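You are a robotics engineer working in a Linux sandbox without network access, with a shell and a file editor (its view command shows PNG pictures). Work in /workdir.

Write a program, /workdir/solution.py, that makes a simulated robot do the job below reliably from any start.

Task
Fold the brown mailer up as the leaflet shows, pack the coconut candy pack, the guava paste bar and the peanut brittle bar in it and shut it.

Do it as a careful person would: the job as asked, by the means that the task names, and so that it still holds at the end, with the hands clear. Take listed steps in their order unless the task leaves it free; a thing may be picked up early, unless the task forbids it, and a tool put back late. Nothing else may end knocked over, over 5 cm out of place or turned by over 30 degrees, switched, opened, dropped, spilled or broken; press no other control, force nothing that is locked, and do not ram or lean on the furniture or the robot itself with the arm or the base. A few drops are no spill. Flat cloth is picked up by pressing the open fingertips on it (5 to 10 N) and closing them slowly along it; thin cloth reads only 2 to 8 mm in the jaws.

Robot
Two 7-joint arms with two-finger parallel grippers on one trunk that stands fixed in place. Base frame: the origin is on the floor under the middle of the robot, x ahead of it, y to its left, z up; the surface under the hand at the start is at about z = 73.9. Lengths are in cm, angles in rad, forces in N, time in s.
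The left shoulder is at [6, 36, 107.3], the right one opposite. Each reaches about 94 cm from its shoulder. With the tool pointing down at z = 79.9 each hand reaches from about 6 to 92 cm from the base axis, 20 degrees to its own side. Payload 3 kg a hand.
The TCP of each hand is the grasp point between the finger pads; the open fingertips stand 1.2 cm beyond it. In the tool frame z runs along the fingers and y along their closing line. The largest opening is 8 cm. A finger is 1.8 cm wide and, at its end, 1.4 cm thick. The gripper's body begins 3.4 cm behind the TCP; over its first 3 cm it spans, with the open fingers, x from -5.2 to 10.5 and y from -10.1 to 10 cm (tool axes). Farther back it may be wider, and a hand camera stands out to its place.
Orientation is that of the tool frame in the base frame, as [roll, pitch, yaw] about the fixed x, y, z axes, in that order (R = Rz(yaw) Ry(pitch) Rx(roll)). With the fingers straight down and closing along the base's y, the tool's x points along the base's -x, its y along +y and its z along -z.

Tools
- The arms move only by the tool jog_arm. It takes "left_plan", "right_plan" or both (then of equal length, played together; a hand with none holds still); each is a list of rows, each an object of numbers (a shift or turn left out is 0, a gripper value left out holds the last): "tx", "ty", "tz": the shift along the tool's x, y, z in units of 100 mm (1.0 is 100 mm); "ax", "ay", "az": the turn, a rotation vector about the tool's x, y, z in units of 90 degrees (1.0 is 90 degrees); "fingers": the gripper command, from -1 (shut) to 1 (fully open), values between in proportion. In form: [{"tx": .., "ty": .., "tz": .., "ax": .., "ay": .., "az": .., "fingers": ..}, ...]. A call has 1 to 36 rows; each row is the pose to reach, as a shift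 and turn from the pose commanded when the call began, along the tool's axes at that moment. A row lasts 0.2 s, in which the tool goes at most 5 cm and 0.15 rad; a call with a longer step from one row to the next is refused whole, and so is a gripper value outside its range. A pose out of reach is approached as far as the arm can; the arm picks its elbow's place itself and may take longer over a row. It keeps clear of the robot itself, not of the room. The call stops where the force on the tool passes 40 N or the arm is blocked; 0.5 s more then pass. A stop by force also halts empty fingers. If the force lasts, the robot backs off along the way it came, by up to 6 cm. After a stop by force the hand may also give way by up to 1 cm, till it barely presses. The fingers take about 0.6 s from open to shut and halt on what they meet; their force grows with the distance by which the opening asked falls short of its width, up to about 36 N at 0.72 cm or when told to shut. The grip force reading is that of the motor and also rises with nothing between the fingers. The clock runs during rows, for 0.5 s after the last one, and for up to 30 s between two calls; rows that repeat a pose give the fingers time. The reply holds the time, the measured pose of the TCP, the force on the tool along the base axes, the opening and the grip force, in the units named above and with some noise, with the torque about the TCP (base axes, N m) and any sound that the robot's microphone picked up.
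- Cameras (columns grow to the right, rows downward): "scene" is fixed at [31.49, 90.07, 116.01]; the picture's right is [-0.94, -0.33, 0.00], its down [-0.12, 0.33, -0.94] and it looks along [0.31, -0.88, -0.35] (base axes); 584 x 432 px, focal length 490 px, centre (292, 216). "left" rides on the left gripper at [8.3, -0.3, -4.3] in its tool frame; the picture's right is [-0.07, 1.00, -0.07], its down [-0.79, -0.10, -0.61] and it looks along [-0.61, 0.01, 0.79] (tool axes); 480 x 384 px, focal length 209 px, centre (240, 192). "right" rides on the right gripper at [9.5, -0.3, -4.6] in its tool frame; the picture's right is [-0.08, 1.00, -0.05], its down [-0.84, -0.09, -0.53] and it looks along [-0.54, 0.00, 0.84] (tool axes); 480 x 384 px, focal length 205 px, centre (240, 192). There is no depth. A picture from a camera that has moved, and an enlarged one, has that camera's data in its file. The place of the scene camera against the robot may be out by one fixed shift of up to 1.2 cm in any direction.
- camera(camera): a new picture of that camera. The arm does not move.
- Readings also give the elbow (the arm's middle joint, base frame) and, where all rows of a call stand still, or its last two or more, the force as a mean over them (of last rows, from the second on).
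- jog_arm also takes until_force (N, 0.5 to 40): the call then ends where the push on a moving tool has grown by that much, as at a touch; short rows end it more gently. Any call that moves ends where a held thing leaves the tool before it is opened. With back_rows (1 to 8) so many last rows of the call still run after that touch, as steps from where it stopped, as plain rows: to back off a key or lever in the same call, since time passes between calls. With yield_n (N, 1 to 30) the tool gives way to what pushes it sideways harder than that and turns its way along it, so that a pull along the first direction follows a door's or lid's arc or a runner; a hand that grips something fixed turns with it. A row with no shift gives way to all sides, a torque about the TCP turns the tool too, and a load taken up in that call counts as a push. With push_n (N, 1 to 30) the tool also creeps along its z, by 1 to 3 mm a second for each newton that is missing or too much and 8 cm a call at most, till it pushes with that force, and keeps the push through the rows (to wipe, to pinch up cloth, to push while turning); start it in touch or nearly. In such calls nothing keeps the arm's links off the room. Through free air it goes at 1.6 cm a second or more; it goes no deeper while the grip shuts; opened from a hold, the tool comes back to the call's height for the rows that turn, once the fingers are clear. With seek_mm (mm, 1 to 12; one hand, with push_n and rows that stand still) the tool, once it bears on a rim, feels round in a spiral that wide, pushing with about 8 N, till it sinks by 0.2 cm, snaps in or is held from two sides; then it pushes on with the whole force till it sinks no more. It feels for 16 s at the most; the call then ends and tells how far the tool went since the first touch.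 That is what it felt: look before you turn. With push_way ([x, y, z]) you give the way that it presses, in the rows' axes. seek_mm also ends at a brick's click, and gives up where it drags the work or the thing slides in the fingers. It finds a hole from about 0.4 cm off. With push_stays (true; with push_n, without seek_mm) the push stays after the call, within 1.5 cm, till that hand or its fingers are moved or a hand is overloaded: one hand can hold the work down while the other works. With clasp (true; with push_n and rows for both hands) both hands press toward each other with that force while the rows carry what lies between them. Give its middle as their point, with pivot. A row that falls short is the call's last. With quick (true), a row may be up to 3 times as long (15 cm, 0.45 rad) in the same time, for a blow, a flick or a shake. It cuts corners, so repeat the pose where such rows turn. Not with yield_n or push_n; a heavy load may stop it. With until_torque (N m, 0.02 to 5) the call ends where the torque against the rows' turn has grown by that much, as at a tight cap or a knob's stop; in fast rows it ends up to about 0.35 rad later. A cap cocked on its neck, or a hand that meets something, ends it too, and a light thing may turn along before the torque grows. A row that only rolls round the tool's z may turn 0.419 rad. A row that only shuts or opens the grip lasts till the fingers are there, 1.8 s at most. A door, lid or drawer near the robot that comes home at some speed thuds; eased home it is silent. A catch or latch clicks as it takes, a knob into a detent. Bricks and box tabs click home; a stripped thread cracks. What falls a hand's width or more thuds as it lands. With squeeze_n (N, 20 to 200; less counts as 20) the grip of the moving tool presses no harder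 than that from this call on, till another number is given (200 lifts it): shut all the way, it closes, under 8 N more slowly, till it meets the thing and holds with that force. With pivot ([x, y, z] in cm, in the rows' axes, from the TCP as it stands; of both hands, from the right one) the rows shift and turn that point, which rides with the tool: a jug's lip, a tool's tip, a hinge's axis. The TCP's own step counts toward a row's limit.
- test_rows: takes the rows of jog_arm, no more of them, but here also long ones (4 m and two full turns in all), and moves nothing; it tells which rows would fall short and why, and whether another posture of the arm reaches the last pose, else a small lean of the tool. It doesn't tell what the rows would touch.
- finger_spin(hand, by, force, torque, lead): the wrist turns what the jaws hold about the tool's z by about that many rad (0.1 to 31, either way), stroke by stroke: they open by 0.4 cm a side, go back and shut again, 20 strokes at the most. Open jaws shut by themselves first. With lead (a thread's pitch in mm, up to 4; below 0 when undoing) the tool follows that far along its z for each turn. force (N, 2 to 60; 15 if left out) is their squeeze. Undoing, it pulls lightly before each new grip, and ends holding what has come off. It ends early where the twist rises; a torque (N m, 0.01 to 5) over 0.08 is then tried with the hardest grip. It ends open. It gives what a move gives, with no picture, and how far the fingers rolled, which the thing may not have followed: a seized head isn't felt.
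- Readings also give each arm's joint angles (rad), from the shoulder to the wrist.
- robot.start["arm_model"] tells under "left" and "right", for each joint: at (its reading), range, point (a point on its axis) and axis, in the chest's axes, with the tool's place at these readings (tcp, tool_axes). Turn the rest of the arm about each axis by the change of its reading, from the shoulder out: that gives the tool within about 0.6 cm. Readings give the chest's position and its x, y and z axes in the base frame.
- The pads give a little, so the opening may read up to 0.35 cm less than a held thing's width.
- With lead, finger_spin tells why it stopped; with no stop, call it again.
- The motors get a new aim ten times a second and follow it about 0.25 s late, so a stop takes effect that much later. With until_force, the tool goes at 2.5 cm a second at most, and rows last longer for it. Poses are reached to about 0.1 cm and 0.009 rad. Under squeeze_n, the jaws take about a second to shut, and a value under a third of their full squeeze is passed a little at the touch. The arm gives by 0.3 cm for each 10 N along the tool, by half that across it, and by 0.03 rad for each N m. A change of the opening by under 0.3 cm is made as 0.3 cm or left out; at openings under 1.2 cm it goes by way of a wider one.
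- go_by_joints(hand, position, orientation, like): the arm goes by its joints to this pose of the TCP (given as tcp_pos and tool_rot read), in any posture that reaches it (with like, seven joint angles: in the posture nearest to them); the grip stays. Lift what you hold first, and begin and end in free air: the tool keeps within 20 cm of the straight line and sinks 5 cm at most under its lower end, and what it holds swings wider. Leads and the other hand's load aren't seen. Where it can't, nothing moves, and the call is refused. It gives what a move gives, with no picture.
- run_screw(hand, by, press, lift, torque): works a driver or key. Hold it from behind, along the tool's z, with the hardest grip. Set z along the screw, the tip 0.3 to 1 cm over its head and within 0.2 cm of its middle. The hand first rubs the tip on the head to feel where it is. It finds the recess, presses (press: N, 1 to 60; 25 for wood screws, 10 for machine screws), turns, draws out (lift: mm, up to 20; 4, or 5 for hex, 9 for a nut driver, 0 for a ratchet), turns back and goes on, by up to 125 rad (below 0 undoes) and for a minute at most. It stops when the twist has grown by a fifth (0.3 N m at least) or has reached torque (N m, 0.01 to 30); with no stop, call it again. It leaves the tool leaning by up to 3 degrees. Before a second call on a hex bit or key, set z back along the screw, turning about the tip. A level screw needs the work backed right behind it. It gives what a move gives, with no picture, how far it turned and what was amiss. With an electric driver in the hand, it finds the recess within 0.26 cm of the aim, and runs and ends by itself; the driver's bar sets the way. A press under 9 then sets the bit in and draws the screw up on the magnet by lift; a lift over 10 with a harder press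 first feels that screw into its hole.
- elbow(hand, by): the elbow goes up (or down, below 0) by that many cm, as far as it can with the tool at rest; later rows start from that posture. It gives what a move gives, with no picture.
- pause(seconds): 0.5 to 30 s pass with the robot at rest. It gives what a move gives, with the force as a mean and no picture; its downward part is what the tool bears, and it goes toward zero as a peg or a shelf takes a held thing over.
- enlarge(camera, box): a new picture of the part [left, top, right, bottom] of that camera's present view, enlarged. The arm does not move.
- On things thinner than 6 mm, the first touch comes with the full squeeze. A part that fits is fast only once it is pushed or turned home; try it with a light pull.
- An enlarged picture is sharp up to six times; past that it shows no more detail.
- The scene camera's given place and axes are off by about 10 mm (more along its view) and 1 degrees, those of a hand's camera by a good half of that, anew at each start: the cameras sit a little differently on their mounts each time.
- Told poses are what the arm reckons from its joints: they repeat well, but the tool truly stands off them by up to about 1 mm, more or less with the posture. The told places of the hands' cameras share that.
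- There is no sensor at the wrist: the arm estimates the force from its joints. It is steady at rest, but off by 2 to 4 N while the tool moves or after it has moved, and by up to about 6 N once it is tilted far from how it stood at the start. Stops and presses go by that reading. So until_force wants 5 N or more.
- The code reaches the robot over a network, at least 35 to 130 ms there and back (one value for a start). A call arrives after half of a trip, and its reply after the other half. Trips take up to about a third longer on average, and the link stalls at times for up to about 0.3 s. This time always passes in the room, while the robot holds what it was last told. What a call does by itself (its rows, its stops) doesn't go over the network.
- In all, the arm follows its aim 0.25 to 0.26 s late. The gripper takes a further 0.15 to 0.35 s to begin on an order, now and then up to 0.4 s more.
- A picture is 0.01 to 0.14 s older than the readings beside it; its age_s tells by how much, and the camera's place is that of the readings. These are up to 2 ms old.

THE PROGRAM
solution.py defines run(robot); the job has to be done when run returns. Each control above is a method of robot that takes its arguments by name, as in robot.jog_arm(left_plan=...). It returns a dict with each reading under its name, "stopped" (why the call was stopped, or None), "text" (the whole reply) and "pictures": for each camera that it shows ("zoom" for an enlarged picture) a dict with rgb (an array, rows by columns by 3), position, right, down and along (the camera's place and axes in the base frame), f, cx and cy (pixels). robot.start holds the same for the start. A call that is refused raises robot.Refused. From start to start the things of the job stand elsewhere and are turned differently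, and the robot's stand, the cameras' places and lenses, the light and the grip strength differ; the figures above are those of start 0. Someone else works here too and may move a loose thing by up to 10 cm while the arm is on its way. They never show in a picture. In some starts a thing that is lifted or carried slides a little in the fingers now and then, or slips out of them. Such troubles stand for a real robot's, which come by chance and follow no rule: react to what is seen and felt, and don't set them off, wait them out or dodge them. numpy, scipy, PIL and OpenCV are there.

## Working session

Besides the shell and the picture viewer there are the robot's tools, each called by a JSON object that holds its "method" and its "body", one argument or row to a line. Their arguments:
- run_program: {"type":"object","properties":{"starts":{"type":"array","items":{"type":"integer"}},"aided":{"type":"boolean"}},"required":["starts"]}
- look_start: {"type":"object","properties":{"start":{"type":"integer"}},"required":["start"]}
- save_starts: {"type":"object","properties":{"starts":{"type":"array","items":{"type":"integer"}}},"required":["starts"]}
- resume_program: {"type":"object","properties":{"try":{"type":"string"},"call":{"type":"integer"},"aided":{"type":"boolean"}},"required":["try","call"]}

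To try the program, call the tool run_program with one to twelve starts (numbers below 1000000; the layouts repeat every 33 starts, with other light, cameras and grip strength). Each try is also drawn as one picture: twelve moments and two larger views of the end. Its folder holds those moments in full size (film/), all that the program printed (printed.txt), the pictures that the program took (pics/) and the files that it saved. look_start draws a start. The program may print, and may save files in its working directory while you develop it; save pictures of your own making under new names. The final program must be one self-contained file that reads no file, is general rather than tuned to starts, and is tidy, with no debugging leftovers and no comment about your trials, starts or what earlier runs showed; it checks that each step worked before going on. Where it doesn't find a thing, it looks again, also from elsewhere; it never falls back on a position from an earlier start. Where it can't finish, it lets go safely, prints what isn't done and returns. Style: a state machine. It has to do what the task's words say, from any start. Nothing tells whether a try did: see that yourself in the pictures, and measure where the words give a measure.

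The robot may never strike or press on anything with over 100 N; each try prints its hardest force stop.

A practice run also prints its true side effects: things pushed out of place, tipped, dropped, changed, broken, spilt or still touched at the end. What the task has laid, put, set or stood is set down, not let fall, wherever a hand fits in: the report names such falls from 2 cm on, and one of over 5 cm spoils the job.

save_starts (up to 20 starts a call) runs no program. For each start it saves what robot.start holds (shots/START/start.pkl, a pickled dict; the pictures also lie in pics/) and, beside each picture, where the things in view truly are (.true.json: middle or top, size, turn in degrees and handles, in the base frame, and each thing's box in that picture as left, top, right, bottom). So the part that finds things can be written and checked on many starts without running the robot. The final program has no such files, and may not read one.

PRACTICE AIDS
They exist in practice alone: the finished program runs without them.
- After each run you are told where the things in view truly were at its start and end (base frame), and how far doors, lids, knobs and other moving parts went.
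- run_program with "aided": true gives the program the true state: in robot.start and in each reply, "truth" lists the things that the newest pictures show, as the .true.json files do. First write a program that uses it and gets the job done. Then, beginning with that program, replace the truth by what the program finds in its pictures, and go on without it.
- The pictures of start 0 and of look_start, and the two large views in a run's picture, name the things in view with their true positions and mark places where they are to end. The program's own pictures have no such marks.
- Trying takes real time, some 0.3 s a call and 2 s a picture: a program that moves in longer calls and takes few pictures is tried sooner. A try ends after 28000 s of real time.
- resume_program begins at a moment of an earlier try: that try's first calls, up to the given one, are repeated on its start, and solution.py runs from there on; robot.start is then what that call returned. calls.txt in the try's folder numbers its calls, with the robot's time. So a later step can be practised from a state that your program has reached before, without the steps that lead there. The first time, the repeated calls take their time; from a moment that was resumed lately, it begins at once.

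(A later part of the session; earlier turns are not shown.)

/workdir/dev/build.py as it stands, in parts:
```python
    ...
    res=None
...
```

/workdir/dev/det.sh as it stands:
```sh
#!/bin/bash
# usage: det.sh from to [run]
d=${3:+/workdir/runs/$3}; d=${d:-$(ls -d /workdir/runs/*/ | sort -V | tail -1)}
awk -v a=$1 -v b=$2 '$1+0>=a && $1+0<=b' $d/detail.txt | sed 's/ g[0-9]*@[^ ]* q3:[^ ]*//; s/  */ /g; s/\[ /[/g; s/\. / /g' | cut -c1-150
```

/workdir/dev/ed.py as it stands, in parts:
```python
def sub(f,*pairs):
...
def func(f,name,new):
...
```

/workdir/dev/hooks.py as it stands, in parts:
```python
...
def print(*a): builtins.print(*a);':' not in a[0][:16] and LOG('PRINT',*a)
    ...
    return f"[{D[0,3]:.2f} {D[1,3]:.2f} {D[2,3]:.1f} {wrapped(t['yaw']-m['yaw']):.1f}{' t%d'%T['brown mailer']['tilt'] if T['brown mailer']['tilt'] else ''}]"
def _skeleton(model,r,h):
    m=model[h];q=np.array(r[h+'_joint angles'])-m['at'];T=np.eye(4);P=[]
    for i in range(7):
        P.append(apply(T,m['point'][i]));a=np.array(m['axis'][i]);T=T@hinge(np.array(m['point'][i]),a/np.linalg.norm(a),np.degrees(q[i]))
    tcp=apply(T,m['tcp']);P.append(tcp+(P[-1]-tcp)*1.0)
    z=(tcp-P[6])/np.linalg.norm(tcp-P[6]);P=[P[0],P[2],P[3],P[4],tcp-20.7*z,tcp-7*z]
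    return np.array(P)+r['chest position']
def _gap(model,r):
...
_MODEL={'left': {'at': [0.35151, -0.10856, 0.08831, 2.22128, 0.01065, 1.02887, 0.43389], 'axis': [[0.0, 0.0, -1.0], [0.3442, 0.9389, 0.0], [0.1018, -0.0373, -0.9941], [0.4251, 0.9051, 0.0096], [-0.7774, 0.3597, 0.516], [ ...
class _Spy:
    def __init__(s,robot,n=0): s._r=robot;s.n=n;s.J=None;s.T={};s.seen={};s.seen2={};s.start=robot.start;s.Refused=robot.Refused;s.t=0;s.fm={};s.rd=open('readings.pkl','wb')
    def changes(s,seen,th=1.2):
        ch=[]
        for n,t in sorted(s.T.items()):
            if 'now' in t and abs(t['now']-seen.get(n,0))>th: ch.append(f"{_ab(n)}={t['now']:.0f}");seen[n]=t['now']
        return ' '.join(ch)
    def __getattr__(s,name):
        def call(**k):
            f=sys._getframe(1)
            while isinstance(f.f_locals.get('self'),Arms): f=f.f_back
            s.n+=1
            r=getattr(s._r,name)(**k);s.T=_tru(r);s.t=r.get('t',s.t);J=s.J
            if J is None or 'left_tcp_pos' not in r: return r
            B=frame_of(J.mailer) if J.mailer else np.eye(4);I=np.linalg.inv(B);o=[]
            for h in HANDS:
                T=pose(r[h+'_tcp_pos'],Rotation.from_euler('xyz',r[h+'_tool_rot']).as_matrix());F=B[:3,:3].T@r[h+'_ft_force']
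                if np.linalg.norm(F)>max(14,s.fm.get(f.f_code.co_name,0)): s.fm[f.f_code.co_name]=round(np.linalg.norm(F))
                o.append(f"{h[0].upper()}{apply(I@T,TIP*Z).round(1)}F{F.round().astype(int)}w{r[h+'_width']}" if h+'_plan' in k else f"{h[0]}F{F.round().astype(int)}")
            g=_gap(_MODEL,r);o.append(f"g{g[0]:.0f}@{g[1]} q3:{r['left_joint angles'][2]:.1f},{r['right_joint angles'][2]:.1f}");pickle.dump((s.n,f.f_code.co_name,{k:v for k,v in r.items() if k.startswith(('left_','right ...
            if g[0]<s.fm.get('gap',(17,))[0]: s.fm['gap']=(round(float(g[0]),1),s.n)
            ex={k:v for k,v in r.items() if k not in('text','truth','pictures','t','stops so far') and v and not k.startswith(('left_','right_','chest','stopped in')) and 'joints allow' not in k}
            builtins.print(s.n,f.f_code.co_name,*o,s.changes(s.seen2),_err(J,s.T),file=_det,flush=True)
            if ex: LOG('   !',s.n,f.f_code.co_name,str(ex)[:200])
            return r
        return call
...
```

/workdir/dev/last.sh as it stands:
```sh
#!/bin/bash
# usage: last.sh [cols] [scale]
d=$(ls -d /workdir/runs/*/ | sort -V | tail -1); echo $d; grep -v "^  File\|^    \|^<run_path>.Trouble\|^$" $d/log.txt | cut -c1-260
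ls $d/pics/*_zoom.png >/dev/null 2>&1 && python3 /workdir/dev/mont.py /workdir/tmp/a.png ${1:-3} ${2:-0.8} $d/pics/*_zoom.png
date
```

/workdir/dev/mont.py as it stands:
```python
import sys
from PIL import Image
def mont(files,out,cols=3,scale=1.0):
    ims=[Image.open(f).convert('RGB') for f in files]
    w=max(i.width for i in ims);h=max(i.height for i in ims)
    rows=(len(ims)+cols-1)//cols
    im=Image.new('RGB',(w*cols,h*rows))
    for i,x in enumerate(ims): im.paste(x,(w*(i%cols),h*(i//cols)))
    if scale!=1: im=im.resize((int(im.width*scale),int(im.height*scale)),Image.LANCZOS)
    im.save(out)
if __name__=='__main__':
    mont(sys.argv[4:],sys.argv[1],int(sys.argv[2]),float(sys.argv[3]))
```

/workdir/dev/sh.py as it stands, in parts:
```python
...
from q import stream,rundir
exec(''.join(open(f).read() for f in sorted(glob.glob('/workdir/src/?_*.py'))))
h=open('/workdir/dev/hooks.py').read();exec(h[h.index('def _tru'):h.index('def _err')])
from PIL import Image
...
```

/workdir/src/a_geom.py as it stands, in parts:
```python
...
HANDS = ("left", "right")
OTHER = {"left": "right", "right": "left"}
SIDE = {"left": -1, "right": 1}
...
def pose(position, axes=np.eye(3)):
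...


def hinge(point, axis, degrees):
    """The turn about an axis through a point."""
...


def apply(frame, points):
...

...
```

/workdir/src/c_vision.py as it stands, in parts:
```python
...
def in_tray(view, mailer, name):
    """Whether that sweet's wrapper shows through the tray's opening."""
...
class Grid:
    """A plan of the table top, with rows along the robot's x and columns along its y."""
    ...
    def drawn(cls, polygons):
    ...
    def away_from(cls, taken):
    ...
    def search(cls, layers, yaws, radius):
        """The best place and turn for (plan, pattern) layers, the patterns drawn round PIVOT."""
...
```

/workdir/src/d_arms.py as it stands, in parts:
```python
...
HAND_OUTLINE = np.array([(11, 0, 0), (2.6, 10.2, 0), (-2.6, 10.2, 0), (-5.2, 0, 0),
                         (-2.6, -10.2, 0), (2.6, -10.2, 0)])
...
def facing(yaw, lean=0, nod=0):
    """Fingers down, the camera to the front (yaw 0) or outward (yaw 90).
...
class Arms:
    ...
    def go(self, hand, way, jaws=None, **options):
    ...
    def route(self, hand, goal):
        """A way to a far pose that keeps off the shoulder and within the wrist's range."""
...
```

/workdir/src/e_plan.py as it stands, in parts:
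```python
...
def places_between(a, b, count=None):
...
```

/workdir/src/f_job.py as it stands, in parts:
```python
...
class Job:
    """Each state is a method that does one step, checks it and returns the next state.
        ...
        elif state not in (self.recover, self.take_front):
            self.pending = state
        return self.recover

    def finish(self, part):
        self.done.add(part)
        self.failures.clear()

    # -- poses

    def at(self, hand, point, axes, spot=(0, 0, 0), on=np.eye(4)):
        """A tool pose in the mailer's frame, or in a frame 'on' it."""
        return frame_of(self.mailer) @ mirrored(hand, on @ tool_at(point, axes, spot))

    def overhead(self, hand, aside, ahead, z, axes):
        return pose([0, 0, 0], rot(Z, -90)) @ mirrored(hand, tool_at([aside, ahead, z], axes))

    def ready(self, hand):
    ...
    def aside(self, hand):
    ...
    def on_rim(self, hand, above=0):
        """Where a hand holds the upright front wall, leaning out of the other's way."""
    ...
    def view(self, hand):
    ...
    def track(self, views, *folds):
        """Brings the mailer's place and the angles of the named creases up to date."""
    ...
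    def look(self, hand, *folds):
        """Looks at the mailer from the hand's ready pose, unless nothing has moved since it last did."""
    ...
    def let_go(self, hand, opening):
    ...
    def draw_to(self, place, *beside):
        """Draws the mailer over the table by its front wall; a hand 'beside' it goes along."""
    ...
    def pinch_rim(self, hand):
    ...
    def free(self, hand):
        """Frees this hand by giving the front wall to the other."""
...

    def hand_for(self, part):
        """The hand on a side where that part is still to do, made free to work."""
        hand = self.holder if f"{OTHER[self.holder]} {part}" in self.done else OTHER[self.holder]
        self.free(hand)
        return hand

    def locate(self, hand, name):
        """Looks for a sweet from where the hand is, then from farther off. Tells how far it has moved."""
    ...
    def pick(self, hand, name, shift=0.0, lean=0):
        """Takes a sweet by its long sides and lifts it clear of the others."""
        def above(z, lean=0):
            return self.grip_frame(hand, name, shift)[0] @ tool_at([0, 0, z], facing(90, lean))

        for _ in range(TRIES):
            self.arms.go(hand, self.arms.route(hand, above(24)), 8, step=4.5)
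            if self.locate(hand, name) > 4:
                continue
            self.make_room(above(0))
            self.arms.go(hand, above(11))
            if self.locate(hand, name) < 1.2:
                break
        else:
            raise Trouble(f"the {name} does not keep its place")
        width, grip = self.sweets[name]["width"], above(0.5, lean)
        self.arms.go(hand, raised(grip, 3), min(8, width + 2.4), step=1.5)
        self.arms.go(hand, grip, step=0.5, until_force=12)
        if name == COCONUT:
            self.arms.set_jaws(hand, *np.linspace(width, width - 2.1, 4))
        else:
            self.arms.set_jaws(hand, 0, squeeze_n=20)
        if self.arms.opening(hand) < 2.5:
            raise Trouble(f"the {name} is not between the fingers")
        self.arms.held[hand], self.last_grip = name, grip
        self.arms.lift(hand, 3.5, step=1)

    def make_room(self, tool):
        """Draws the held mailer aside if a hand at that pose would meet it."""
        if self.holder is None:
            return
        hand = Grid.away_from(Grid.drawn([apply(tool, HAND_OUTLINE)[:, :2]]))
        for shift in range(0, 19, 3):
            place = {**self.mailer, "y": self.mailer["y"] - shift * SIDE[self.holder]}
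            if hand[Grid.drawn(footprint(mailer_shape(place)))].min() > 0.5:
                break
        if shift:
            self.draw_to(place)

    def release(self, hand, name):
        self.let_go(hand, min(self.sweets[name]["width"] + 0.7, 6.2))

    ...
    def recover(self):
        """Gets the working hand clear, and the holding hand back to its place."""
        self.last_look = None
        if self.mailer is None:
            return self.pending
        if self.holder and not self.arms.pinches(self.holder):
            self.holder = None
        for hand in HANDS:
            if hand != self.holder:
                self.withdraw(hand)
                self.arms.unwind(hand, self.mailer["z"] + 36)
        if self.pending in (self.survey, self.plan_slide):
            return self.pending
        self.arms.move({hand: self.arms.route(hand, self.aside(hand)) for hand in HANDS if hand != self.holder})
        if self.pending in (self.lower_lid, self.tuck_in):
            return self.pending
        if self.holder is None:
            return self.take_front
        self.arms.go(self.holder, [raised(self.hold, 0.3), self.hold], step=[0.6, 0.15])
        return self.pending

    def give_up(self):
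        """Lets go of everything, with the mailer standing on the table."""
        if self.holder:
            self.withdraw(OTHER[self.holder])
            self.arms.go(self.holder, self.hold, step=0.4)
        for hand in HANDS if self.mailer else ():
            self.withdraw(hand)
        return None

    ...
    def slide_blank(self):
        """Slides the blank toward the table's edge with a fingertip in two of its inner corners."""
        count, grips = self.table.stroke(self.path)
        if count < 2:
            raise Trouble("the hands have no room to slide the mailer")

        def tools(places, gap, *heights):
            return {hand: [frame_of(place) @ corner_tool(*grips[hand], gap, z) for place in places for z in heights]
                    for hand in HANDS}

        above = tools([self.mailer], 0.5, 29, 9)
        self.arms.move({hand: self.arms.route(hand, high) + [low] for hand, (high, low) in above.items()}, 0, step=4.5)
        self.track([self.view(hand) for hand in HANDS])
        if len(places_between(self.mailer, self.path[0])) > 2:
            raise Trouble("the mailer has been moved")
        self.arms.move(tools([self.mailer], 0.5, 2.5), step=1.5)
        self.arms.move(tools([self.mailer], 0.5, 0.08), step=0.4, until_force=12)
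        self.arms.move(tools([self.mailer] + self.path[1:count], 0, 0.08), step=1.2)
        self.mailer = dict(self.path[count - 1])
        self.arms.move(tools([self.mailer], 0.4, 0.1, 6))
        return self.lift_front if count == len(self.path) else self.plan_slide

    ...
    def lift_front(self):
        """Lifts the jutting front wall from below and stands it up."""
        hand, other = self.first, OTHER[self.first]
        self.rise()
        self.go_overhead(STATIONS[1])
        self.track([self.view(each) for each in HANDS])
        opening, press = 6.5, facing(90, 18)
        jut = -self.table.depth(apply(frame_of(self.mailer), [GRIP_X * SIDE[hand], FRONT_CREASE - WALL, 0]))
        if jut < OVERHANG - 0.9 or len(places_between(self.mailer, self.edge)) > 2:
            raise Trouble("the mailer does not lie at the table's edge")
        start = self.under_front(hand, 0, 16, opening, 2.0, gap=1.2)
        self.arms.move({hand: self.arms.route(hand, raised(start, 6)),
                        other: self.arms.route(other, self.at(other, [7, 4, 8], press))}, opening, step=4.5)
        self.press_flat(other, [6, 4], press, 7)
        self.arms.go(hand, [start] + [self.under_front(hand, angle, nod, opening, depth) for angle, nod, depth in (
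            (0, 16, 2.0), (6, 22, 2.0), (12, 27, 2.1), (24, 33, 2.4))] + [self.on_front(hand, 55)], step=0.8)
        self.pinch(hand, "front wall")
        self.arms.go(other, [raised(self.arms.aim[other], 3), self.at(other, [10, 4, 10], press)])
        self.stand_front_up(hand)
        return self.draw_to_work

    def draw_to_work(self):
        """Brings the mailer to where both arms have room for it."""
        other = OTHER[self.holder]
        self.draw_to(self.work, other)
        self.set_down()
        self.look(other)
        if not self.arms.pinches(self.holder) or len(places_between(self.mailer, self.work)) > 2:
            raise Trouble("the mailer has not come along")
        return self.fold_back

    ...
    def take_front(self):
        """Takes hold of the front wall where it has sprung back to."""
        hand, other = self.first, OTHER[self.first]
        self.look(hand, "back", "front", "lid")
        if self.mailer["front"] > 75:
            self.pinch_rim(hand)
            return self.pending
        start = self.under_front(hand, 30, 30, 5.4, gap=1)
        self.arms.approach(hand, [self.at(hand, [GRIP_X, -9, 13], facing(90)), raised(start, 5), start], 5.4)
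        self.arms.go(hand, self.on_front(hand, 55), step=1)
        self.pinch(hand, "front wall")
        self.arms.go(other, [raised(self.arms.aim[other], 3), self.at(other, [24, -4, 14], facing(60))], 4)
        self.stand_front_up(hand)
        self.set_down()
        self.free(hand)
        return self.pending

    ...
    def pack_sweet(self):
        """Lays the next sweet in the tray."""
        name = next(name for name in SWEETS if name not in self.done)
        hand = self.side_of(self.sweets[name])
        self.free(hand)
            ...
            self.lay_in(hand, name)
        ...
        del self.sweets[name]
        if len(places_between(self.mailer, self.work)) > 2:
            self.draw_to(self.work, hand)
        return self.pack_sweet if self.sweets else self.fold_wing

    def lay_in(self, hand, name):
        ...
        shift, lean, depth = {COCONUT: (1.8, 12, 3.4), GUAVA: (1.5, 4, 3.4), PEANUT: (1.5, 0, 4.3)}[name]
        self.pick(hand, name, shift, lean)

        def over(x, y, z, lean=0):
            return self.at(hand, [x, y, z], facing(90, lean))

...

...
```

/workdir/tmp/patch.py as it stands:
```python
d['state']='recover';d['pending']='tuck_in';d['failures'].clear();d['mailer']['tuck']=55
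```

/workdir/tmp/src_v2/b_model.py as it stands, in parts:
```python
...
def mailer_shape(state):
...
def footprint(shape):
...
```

```bash
cd /workdir && cat > dev/ik.py <<'EOF'
import sys,glob,re
src=''.join(open(f).read() for f in sorted(glob.glob('/workdir/src/?_*.py')));exec(src)
h=open('/workdir/dev/hooks.py').read();exec(h[h.index('def _skeleton'):h.index('class _Spy')])
from scipy.optimize import least_squares
np.set_printoptions(precision=2,suppress=True,linewidth=220)
CH=np.array([0,0,107.3])
def fk(hand,q):
    m=_MODEL[hand];q=np.array(q)-m['at'];T=np.eye(4)
    for i in range(7):
        a=np.array(m['axis'][i]);T=T@hinge(np.array(m['point'][i]),a/np.linalg.norm(a),np.degrees(q[i]))
    return pose(CH)@T@pose(m['tcp'],np.diag([-1.,1,-1]))
def ik(hand,T,q0,q3):
    def f(x):
        q=np.insert(x,2,q3);F=fk(hand,q)
        return np.r_[F[:3,3]-T[:3,3],20*Rotation.from_matrix(F[:3,:3].T@T[:3,:3]).as_rotvec()]
    s=least_squares(f,np.delete(q0,2));return np.insert(s.x,2,q3),s.cost
def gaps(ql,qr):
    r={'left_joint angles':ql,'right_joint angles':qr,'chest position':CH}
    S=[np.concatenate([np.linspace(a,b,12) for a,b in zip(P,P[1:])]) for P in (_skeleton(_MODEL,r,h) for h in HANDS)]
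    D=np.linalg.norm(S[0][:,None]-S[1],axis=-1)
    return round(D[48:,48:].min(),1),round(min(D[:36].min(),D[:,:36].min()),1)
EOF
cat > tmp/t1.py <<'EOF'
exec(open('/workdir/dev/ik.py').read())
import pickle
f=open('/workdir/runs/098_start5/readings.pkl','rb');R={}
while 1:
    try: n,fn,r,m=pickle.load(f);R[n]=(fn,r,m)
    except EOFError: break
for n,(fn,r,m) in R.items():
    if fn in('lay_in','pinch_rim') and n<275: print(n,fn,gaps(r['left_joint angles'],r['right_joint angles']),np.array(r['left_joint angles']),np.array(r['right_joint angles']),m['z'])
fn,r,m=R[271]
J=Job.__new__(Job)
for dx,dy in ((0,0),(0,4),(0,8),(0,12),(4,0),(4,8)):
  for lean in (15,22):
    J.mailer={**m,'x':m['x']+dx,'y':m['y']+dy};o=[]
    for q3 in (0,.67):
        qr,c=ik('right',J.at('right',[6.8,-5.65,5.1],facing(90,lean)),r['right_joint angles'],q3)
        for z in (11,4.3):
            ql,c2=ik('left',J.at('left',[2.3,0,z],facing(90)),r['left_joint angles'],r['left_joint angles'][2]);o.append(gaps(ql,qr))
        o.append(qr[3:6])
    print(dx,dy,lean,*[np.array(x) for x in o])
EOF
python3 tmp/t1.py
```

```text
118 pinch_rim (np.float64(16.6), np.float64(24.5)) [ 0.68  0.48  0.34  2.21 -0.33  0.49 -0.15] [ 1.83 -0.35 -1.89  2.96 -0.58  0.15 -1.2 ] 74.95
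139 pinch_rim (np.float64(18.1), np.float64(28.3)) [ 0.56  0.48  0.39  2.34 -0.36  0.13 -0.18] [ 1.83 -0.35 -1.89  2.96 -0.58  0.14 -1.2 ] 74.95
183 pinch_rim (np.float64(18.0), np.float64(26.6)) [ 0.57  0.48  0.38  2.35 -0.41  0.13 -0.13] [ 1.88 -0.29 -1.82  2.97 -0.23  0.12 -1.44] 74.95
221 pinch_rim (np.float64(18.0), np.float64(26.6)) [ 1.12  0.43 -0.02  2.33  0.62  0.16 -0.92] [ 1.88 -0.29 -1.82  2.97 -0.22  0.13 -1.45] 74.95
236 lay_in (np.float64(13.7), np.float64(18.4)) [ 1.12  0.43 -0.02  2.33  0.62  0.16 -0.92] [ 0.17 -0.06  0.27  2.78  0.03  0.42 -1.29] 74.95
237 lay_in (np.float64(12.6), np.float64(17.9)) [ 1.12  0.43 -0.02  2.33  0.62  0.16 -0.92] [ 0.21  0.21  0.17  2.75 -0.23  0.18 -1.11] 74.95
239 lay_in (np.float64(18.0), np.float64(23.9)) [ 1.12  0.43 -0.02  2.33  0.62  0.16 -0.92] [ 0.2  -0.34  0.18  2.85  0.1   0.63 -1.43] 74.95
250 lay_in (np.float64(13.8), np.float64(17.4)) [ 1.12  0.43 -0.02  2.33  0.62  0.16 -0.92] [-0.55 -0.13  1.04  2.78  0.27  0.44 -1.48] 74.95
251 lay_in (np.float64(12.7), np.float64(20.4)) [ 1.12  0.43 -0.02  2.33  0.62  0.16 -0.92] [-0.39  0.28  0.66  2.72 -0.73  0.25 -0.76] 74.95
253 lay_in (np.float64(18.1), np.float64(21.7)) [ 1.12  0.43 -0.02  2.33  0.62  0.16 -0.92] [-0.42 -0.48  0.86  2.82  0.56  0.73 -1.78] 74.95
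256 pinch_rim (np.float64(17.8), np.float64(19.9)) [ 1.12  0.43 -0.02  2.33  0.62  0.16 -0.92] [-0.26  0.05  0.67  2.9   1.01  0.26 -2.31] 74.95
271 lay_in (np.float64(17.9), np.float64(17.6)) [ 0.99  0.33 -0.02  2.17  0.01  0.63 -0.45] [-0.26  0.05  0.67  2.9   1.01  0.25 -2.31] 74.95
0 0 15 [13.7 14.8] [12.6 14.9] [2.89 1.06 0.29] [13.7 15.1] [12.6 15.2] [2.9  1.01 0.27]
0 0 22 [14.8 15.1] [13.4 15.2] [2.87 1.18 0.41] [14.8 15.2] [13.4 15.4] [2.87 1.15 0.38]
0 4 15 [13.7 15.5] [12.6 15.6] [2.85 1.1  0.27] [13.7 16. ] [12.6 16. ] [2.86 1.02 0.23]
0 4 22 [14.8 15.5] [13.4 15.6] [2.83 1.26 0.38] [14.8 15.7] [13.4 15.8] [2.84 1.21 0.34]
0 8 15 [13.7 16.2] [12.6 16.3] [2.8  1.12 0.26] [13.7 17. ] [12.6 17. ] [2.82 0.99 0.19]
0 8 22 [14.8 16. ] [13.4 16.1] [2.78 1.32 0.36] [14.8 16.3] [13.4 16.4] [2.79 1.25 0.29]
0 12 15 [13.7 17. ] [12.6 17.1] [2.75 1.12 0.24] [13.7 18.2] [12.6 18.2] [2.78 0.9  0.15]
0 12 22 [14.8 16.6] [13.4 16.6] [2.73 1.36 0.34] [14.8 17. ] [13.4 17.1] [2.74 1.25 0.24]
4 0 15 [13.7 15.4] [12.6 15.5] [2.79 0.93 0.32] [13.7 16.4] [12.6 16.4] [2.81 0.77 0.26]
4 0 22 [14.8 15.6] [13.4 15.7] [2.76 1.08 0.44] [14.8 16.2] [13.4 16.3] [2.78 0.96 0.36]
4 8 15 [13.7 16.8] [12.6 16.8] [2.71 0.98 0.29] [13.7 18.3] [12.6 18.3] [2.75 0.71 0.2 ]
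4 8 22 [14.8 16.5] [13.4 16.6] [2.69 1.19 0.39] [14.8 17.4] [13.4 17.5] [2.71 1.03 0.28]
```

```bash
cd /workdir && cp -r src tmp/src_v3 && cat dev/ed.py && cat > tmp/e.py <<'EOF'
exec(open('/workdir/dev/ed.py').read())
f='/workdir/src/f_job.py';s=open(f).read()
def rep(a,b):
    global s
    assert s.count(a)==1,(s.count(a),a);s=s.replace(a,b)
rep('''    def hand_for(self, part):''','''    def stand_back(self):
        """Leaves the mailer standing by itself."""
        if self.holder:
            self.first = self.holder
            self.let_go(self.first, 3)
            self.arms.go(self.first, [self.on_rim(self.first, 5), self.aside(self.first)], step=[1.5, 3])

    def hand_for(self, part):''')
rep('''        if self.holder:
            self.first = self.holder
            self.let_go(self.first, 3)
            self.arms.go(self.first, [self.on_rim(self.first, 5), self.aside(self.first)], step=[1.5, 3])
        hand = OTHER[self.first]
''','''        self.stand_back()
        hand = OTHER[self.first]
''')
rep('''            self.make_room(above(0))''','''            self.make_room(OTHER[hand], above(0))''')
a=s.index('    def make_room');b=s.index('    def release')
s=s[:a]+'''    def make_room(self, hand, tool):
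        """Draws the tray toward this hand's side if the other hand would meet it at that pose."""
        if not self.formed():
            return
        away = Grid.away_from(Grid.drawn([apply(tool, HAND_OUTLINE)[:, :2]]))
        for shift in range(0, 19, 3):
            place = {**self.mailer, "y": self.mailer["y"] - shift * SIDE[hand]}
            if away[Grid.drawn(footprint(mailer_shape(place)))].min() > 0.5:
                break
        if shift:
            self.pinch_rim(hand)
            self.draw_to(place)
            self.stand_back()

'''+s[b:]
rep('''    # -- poses
''','''    def formed(self):
        """Whether a side wall holds the front and back walls upright."""
        return bool(self.done & {"left wall", "right wall"})

    def lies_at(self, place):
        return len(places_between(self.mailer, place)) <= 2

    # -- poses
''')
rep('''if len(places_between(self.mailer, self.path[0])) > 2:''','''if not self.lies_at(self.path[0]):''')
rep('''or len(places_between(self.mailer, self.edge)) > 2:''','''or not self.lies_at(self.edge):''')
rep('''or len(places_between(self.mailer, self.work)) > 2:''','''or not self.lies_at(self.work):''')
rep('''        if len(places_between(self.mailer, self.work)) > 2:
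            self.draw_to(self.work, hand)
        return self.pack_sweet if self.sweets else self.fold_wing
''','''        self.pending = self.fold_wing
        return self.pack_sweet if self.sweets else self.take_front
''')
rep('''        self.free(hand)
        if not in_tray(''','''        self.stand_back()
        self.arms.go(OTHER[hand], self.aside(OTHER[hand]), 8)
        if not in_tray(''')
rep('''        self.pick(hand, name, shift, lean)

''','''        self.pick(hand, name, shift, lean)
        self.track([self.view(OTHER[hand])])

''')
rep('''if self.pending in (self.lower_lid, self.tuck_in):''','''if self.pending in (self.pack_sweet, self.lower_lid, self.tuck_in):''')
rep('''        self.look(hand, "back", "front", "lid")
        if self.mailer["front"] > 75:
            self.pinch_rim(hand)
            return self.pending
''','''        self.look(hand, *(() if self.formed() else ("back", "front")), "lid")
        if self.mailer["front"] > 75:
            self.pinch_rim(hand)
            if not self.lies_at(self.work):
                self.draw_to(self.work, other)
            return self.pending
''')
open(f,'w').write(s)
EOF
python3 tmp/e.py; grep -n "^pack_sweet\|^tip_lid\|^fold_" runs/098_start5/log.txt | cut -c1-120
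```

```text
def sub(f,*pairs):
    p=f'/workdir/src/{f}.py' if '/' not in f else f;s=open(p).read()
    for a,b in zip(pairs[::2],pairs[1::2]):
        assert s.count(a)==1,(s.count(a),a)
        s=s.replace(a,b)
    open(p,'w').write(s)
def func(f,name,new):
    import ast
    p=f'/workdir/src/{f}.py';s=open(p).read();L=s.split('\n');t=ast.parse(s)
    c=[n for top in t.body for n in ([top]+(top.body if isinstance(top,ast.ClassDef) else [])) if getattr(n,'name','')==name];assert len(c)==1,(name,len(c))
    n=c[0];a=min([n.lineno]+[d.lineno for d in n.decorator_list])
    L[a-1:n.end_lineno+(0 if new else 1)]=new.strip('\n').split('\n') if new else [];open(p,'w').write('\n'.join(L))
19:fold_back #84 t134  [0.10 0.00 -0.0 0.0] 
25:fold_ears #122 t235  [-0.13 0.10 -0.0 -0.1] {'take_front': 17, 'pinch': 17, 'gap': (16.5, 120)}
28:fold_ears #138 t282  [-0.01 -0.05 -0.0 -0.1] {'gap': (16.4, 127)}
31:fold_wall #159 t340  [0.11 -0.07 -0.0 0.0 t1] {'gap': (16.3, 147)}
36:fold_wall #182 t392  [-0.03 -0.03 -0.0 0.3] {'gap': (16.7, 165), 'seat_wall': 27}
40:tip_lid_back #210 t451  [0.10 0.00 -0.0 -0.3] {'gap': (16.7, 195), 'seat_wall': 20}
42:pack_sweet #220 t475  [0.14 0.04 -0.0 0.0] 
45:pack_sweet #241 t516  [-0.02 -0.04 -0.0 0.3] {'gap': (12.6, 237)}
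47:pack_sweet #255 t545  [0.04 -0.06 -0.0 0.2] {'gap': (12.7, 251)}
52:pack_sweet #278 t595  [0.11 0.08 -0.0 -0.3] 
57:pack_sweet #296 t634  [0.09 -0.01 -0.0 -0.1] 
62:pack_sweet #314 t674  [0.10 0.01 -0.0 -0.2] 
```

```bash
cd /workdir && cat > tmp/e.py <<'EOF'
exec(open('/workdir/dev/ed.py').read())
sub('f_job','''            if self.locate(hand, name) > 4:
                continue
            self.make_room(OTHER[hand], above(0))
''','''            if self.locate(hand, name) > 4 or self.formed() and self.make_room(hand, above(0)):
                continue
''')
func('f_job','make_room','''
    def make_room(self, hand, tool):
        """Draws the tray aside if the hand would meet it at that pose. Tells whether it had to."""
        away = Grid.away_from(Grid.drawn([apply(tool, HAND_OUTLINE)[:, :2]]))
        for shift in range(0, 19, 3):
            place = {**self.mailer, "y": self.mailer["y"] + shift * SIDE[hand]}
            if away[Grid.drawn(footprint(mailer_shape(place)))].min() > (2 if shift else 0.5):
                break
        if shift:
            self.arms.go(hand, self.arms.route(hand, self.aside(hand)))
            self.pinch_rim(OTHER[hand])
            self.draw_to(place)
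            self.stand_back()
        return shift > 0
''')
EOF
python3 tmp/e.py; python3 dev/build.py resume=098_start5:220
```

```text
(no output)
```

{"method": "resume_program", "body": {
  "try": "098_start5",
  "call": 220,
  "aided": true
}}

```text
start 5: the program ran to its end; ended at 754 s after 142 calls; force stops 0; side effects: none; picture: runs/099_start5/film.png
truly, at the start (base frame, cm): brown mailer middle [40.9, -10.7, 75.1], turned -113.0 degrees; coconut candy pack middle [55.7, -37.6, 75.7]; brown mailer inside top [41.3, -10.8, 75.2], turned -113.0 degrees; guava paste bar middle [51.2, -50.9, 75.7], turned -14.0 degrees; peanut brittle bar middle [48.5, 28.0, 75.7], turned 22.0 degrees; brown mailer left lid wing middle [62.5, -7.4, 75.1], turned to 0.0 degrees (shut 90.0, open 0.0); brown mailer left back ear middle [54.2, -3.2, 75.1], turned to 0.0 degrees (shut 90.0, open 0.0); leaflet middle [80.1, 20.0, 88.2], turned -118.0 degrees; brown mailer lid middle [58.1, -18.0, 75.1], turned to -0.0 degrees (shut 90.0, open 0.0); brown mailer left wall top middle [47.9, 5.6, 75.1], turned to 0.0 degrees (shut 90.0, open 0.0); brown mailer left inner wall middle [49.4, 9.3, 75.1], turned to 0.0 degrees (shut 90.0, open 0.0); brown mailer right lid wing middle [53.5, -28.5, 75.1], turned to 0.0 degrees (shut 90.0, open 0.0); brown mailer right back ear middle [44.7, -25.4, 75.1], turned to 0.0 degrees (shut 90.0, open 0.0); brown mailer left outer wall middle [46.3, 1.8, 75.1], turned to -0.0 degrees (shut 90.0, open 0.0); brown mailer tuck flap middle [66.3, -21.4, 75.1], turned to -0.0 degrees (shut 90.0, open 0.0); brown mailer back wall middle [49.6, -14.4, 75.1], turned to -0.0 degrees (shut 90.0, open 0.0)
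truly, at the end (base frame, cm): brown mailer left wall top middle [38.2, -8.2, 82.6], turned to 89.5 degrees (shut 90.0, open 0.0); brown mailer left lid wing middle [38.5, -9.3, 79.7], turned to 96.4 degrees (shut 90.0, open 0.0); brown mailer left outer wall middle [38.1, -7.8, 78.8], turned to 89.6 degrees (shut 90.0, open 0.0); brown mailer left inner wall middle [38.2, -8.5, 78.9], turned to 90.0 degrees (shut 90.0, open 0.0); brown mailer lid middle [39.6, -17.6, 82.4], turned to 90.3 degrees (shut 90.0, open 0.0); brown mailer right wall top middle [41.0, -27.0, 82.6], turned to 88.9 degrees (shut 90.0, open 0.0); brown mailer tuck flap middle [34.2, -18.4, 78.9], turned to 89.4 degrees (shut 90.0, open 0.0); brown mailer front wall middle [33.9, -18.4, 78.8], turned to 89.3 degrees (shut 90.0, open 0.0); brown mailer right outer wall middle [41.0, -27.3, 78.8], turned to 89.6 degrees (shut 90.0, open 0.0); brown mailer right lid wing middle [41.0, -25.8, 79.7], turned to 97.2 degrees (shut 90.0, open 0.0); brown mailer right inner wall middle [40.9, -26.6, 78.9], turned to 90.5 degrees (shut 90.0, open 0.0); brown mailer back wall middle [45.1, -16.7, 78.8], turned to 91.0 degrees (shut 90.0, open 0.0)
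truly, parts that move: brown mailer left lid wing turns from 90 (shut) to 0 (open) degrees: 0 at the start, 0 to 164.8 on the way, 96.4 at the end; brown mailer left back ear turns from 90 (shut) to 0 (open) degrees: 0 at the start, -69.3 to 154.3 on the way, 89.5 at the end; brown mailer lid turns from 90 (shut) to 0 (open) degrees: -0 at the start, -85.3 to 90.3 on the way, 90.3 at the end; brown mailer left wall top turns from 90 (shut) to 0 (open) degrees: 0 at the start, 0 to 99.6 on the way, 89.5 at the end; brown mailer left inner wall turns from 90 (shut) to 0 (open) degrees: 0 at the start, 0 to 98.5 on the way, 90 at the end; brown mailer right lid wing turns from 90 (shut) to 0 (open) degrees: 0 at the start, 0 to 165.9 on the way, 97.2 at the end; brown mailer right back ear turns from 90 (shut) to 0 (open) degrees: 0 at the start, -69.3 to 156.8 on the way, 89.5 at the end; brown mailer left outer wall turns from 90 (shut) to 0 (open) degrees: -0 at the start, -1.5 to 90.3 on the way, 89.6 at the end
The mailer is packed and shut.
```

```bash
cd /workdir && bash dev/last.sh
```

```text
/workdir/runs/099_start5/
pack_sweet #220 t0   
   fit#225r 158 0.82 [0.15 0.03 -0.0 -0.0] -> [0.03 -0.03 -0.0 0.3] lid=-48 | FW=90 LWT=90 lid=-48 RBE=90 RFE=90 RIW=90 RLW=1 ROW=90 RWT=89 TF=60 
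   fit#234l 149 0.67 [0.02 -0.03 -0.0 0.4] -> [0.08 0.01 -0.0 0.5] | LBE=90 LFE=90 LIW=90 LOW=90 
   fit#240r 162 0.81 [0.13 -0.51 -0.0 -0.1] -> [-0.00 -0.05 -0.0 0.1] lid=-52 | FW=89 lid=-51 
pack_sweet #240 t510  [-0.00 -0.05 -0.0 0.1] 
   fit#243r 158 0.80 [-0.00 -0.05 -0.0 0.1] -> [-0.00 -0.04 -0.0 0.1] lid=-52 |  
   fit#252l 156 0.73 [0.00 -0.07 -0.0 0.3] -> [0.10 -0.05 -0.0 0.2] |  
   fit#258r 161 0.81 [0.13 -0.23 -0.0 -0.0] -> [0.07 -0.11 -0.0 0.3] lid=-52 |  
pack_sweet #258 t541  [0.07 -0.11 -0.0 0.3] 
   fit#261l 162 0.81 [0.05 -0.09 -0.0 0.3] -> [0.08 -0.02 -0.0 -0.1] lid=-51 |  
   fit#270r 154 0.75 [0.10 -0.04 -0.0 -0.1] -> [0.08 -0.13 -0.0 0.1] |  
   fit#276l 164 0.82 [0.03 -0.12 -0.0 -0.1] -> [0.10 -0.03 -0.0 -0.2] lid=-51 |  
take_front #276 t572  [0.10 -0.03 -0.0 -0.2] 
   fit#278r 157 0.79 [0.09 -0.02 -0.0 -0.1] -> [0.01 -0.09 -0.0 0.2] lid=-51 |  
fold_wing #281 t580 BW=89 [0.04 0.01 -0.0 0.1] 
   fit#283l 152 0.76 [0.09 0.01 -0.0 -0.1] -> [0.12 0.01 -0.0 -0.4] lid=-50 l wing=2 |  
   fit#301l 160 0.76 [0.14 -0.04 -0.0 -0.4] -> [0.15 -0.01 -0.0 -0.4] lid=-49 l wing=96 |  
fold_wing #301 t626  [0.15 -0.01 -0.0 -0.4] 
   fit#308r 124 0.66 [0.03 0.12 -0.0 0.5] -> [0.00 -0.03 -0.0 0.3] lid=-49 r wing=3 | FW=90 LLW=97 
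   fit#326r 128 0.64 [-0.05 -0.04 -0.0 0.5] -> [-0.01 -0.04 -0.0 0.2] lid=-49 r wing=96 | RLW=98 
lower_lid #326 t682  [-0.01 -0.04 -0.0 0.2] 
   fit#330r 146 0.74 [0.00 -0.05 -0.0 -0.1] -> [0.03 -0.04 -0.0 0.2] lid=-48 | lid=-49 
   fit#336r 163 0.77 [-0.01 -0.28 -0.0 0.4] -> [-0.01 -0.05 -0.0 0.5] lid=24 | lid=22 
tuck_in #336 t710  [-0.01 -0.05 -0.0 0.5] 
   fit#344l 139 0.63 [0.01 -0.04 -0.0 0.2] -> [0.12 -0.00 -0.0 -0.5] lid=24 | BW=91 
   fit#361l 163 0.85 [0.05 0.00 -0.0 -0.6] -> [0.11 0.11 -0.0 -0.0] lid=92 tuck=90 | lid=90 TF=89 
PRINT The mailer is packed and shut.
work [ 40 -18 -82] [ 38.01 -18.01 -82.  ] left
END #362 t754 real670  {'look': 14}
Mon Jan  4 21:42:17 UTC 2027
```

View /workdir/runs/099_start5/film.png

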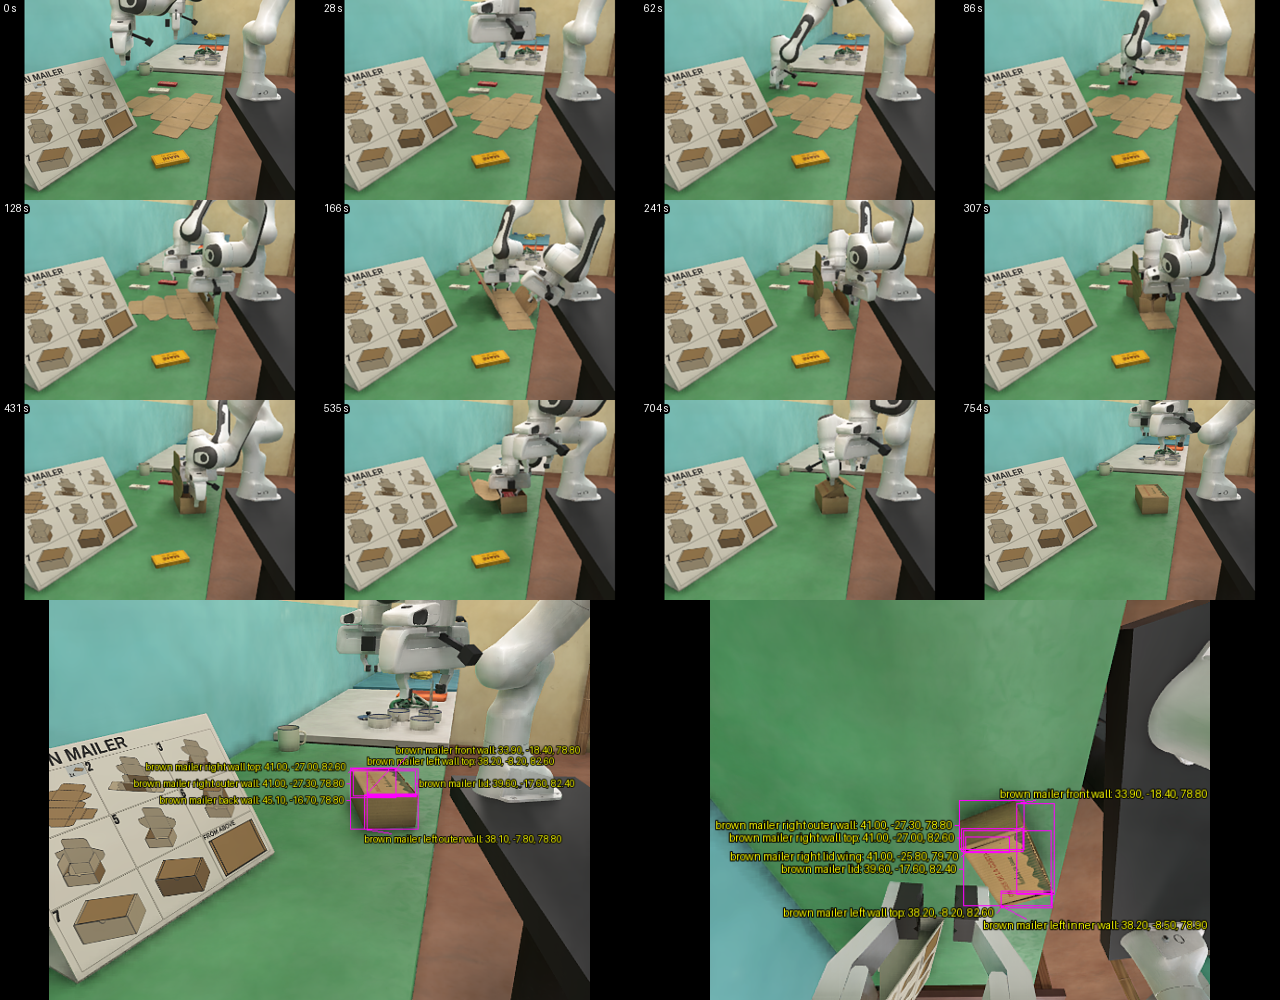

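```bash
cd /workdir && bash dev/det.sh 228 240; bash dev/det.sh 266 276; ls runs/099_start5 runs/099_start5/film; nproc
```

```text
228 pick lF[2 2 0] R[29.6 21.4 10.9]F[-1 0 -1]w8.0 [0.02 -0.03 -0.0 0.4]
230 pick lF[4 1 -1] R[29.4 21.4 3.6]F[1 0 -1]w8.0 [0.02 -0.03 -0.0 0.4]
231 pick lF[4 1 -1] R[29.3 21.4 0.5]F[-1 1 1]w8.0 [0.02 -0.03 -0.0 0.4]
232 pick lF[4 1 -1] R[29.3 21.4 0.5]F[-1 1 1]w3.22 [0.02 -0.03 -0.0 0.4]
233 pick lF[4 1 -1] R[29.3 21.4 4 ]F[-1 0 -2]w3.22 [0.02 -0.03 -0.0 0.4]
235 lay_in lF[2 1 -1] R[2.3 0 11.1]F[1 0 -2]w3.22 [0.09 0.01 -0.0 0.4]
236 lay_in lF[1 1 -1] R[2.3 0.1 3.7]F[-1 -1 4]w3.22 [0.08 0.15 0.3 0.2 t4]
237 let_go lF[1 1 -1] R[2.3 0.1 3.6]F[-2 1 3]w6.12 BW=88 FW=89 [0.09 -0.20 0.2 -0.1 t2]
238 lay_in lF[1 1 -2] R[6 -2 17.2]F[-1 0 -1]w6.14 BW=89 lid=-51 [0.14 -0.51 -0.0 -0.1]
239 look lF[0 0 -1] R[18.1 -3 21.1]F[-2 1 -1]w8.0 [0.13 -0.51 -0.0 -0.1]
266 pick L[-43.5 13.7 3.5]F[1 0 -2]w7.38 rF[0 1 -1] [0.10 -0.04 -0.0 -0.1]
267 pick L[-43.4 13.7 0.5]F[1 1 0]w7.38 rF[0 1 -1] [0.10 -0.04 -0.0 -0.1]
268 pick L[-43.4 13.7 0.5]F[2 1 0]w4.9 rF[0 1 -1] [0.10 -0.04 -0.0 -0.1]
269 pick L[-43.5 13.7 4 ]F[2 2 -2]w4.9 rF[0 1 -1] [0.10 -0.04 -0.0 -0.1]
271 lay_in L[-2.3 0.1 11 ]F[1 1 -1]w4.9 rF[0 -1 -1] [0.05 -0.11 -0.0 0.2]
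272 lay_in L[-2.2 0.1 4.4]F[1 2 1]w4.9 rF[0 0 -1] lid=-69 [0.06 -0.12 -0.0 0.1]
273 let_go L[-2.2 0.1 4.4]F[1 1 0]w5.7 rF[0 0 -1] [0.06 -0.12 -0.0 0.1]
274 lay_in L[-5.9 -1.8 17 ]F[3 1 -1]w5.7 rF[-1 0 -1] lid=-51 [0.03 -0.11 -0.0 -0.0]
275 look L[-17.9 -2.9 21.1]F[3 2 0]w8.0 rF[-1 0 -1] [0.03 -0.12 -0.0 -0.1]
runs/099_start5:
calls.txt
detail.txt
film
film.png
log.txt
pics
printed.txt
readings.pkl
shots.pkl
solution.py
state220.pkl
state240.pkl
state258.pkl
state276.pkl
state281.pkl
state301.pkl
state326.pkl
state336.pkl

runs/099_start5/film:
00_0s.png
01_28s.png
02_62s.png
03_86s.png
04_128s.png
05_166s.png
06_241s.png
07_307s.png
08_431s.png
09_535s.png
10_704s.png
11_754s.png
2
```

```bash
cd /workdir && python3 dev/build.py && cat > dev/brief.sh <<'EOF'
#!/bin/bash
# usage: brief.sh N  -> compact log of last N runs
for d in $(ls -d /workdir/runs/*/ | sort -V | tail -${1:-1}); do echo "== $d"
python3 - "$d" <<'PY'
import sys,re
out=[];worst=[0,0];sh=1
for l in open(sys.argv[1]+'log.txt'):
    l=l.rstrip()
    if l.lstrip().startswith('fit#'):
        p=l.split();m=re.search(r'-> \[\s*(\S+)\s+(\S+)\s+(\S+)\s*([^\s\]]*)',l)
        e=max(abs(float(m[1])),abs(float(m[2])));a=re.findall(r'(?:[lr] )?[a-z ]+=-?\d+',l.split('|')[0].split(']')[-1])
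        if float(p[2])<.5 or e>.25 or int(p[1])<50: out.append('\n'+l[:150]+'\n')
        else:
            a=[''.join(w[0] for w in x.split('=')[0].split())+x.split('=')[1] for x in a]
            t=l.split('|')[1].replace('=','').split()
            if a: out.append('('+' '.join(a)+('|'+' '.join(t) if t else '')+')')
    elif re.match(r'\w+ #\d+ t',l): out.append(l.split()[0]+l.split()[1]+(re.sub(r"[' ]",'',l[l.index('{'):]) if '{' in l and re.search(r": ([3-9]\d|1\d\d)",l) else '')+(' '+' '.join(l.split()[2:4]) if l.startswith('END') else ''))
    elif 'click' in l and 'stopped' not in l: out.append('click')
    else: out.append('\n'+l[:230]+'\n')
print(re.sub(r'\n\s*\n','\n',' '.join(out)))
PY
done; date
EOF
bash dev/brief.sh 1
```

```text
== /workdir/runs/099_start5/
pack_sweet#220 (l-48|FW90 LWT90 lid-48 RBE90 RFE90 RIW90 RLW1 ROW90 RWT89 TF60) (l-52|FW89 lid-51) pack_sweet#240 (l-52) (l-52) pack_sweet#258 (l-51) (l-51) take_front#276 (l-51) fold_wing#281 (l-50 lw2) (l-49 lw96) fold_wing#301 (l-49 rw3|FW90 LLW97) (l-49 rw96|RLW98) lower_lid#326 (l-48|lid-49) (l24|lid22) tuck_in#336 (l24|BW91) (l92 t90|lid90 TF89) 
PRINT The mailer is packed and shut.
work [ 40 -18 -82] [ 38.01 -18.01 -82.  ] left
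 END#362 t754 real670
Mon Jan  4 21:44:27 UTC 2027
```

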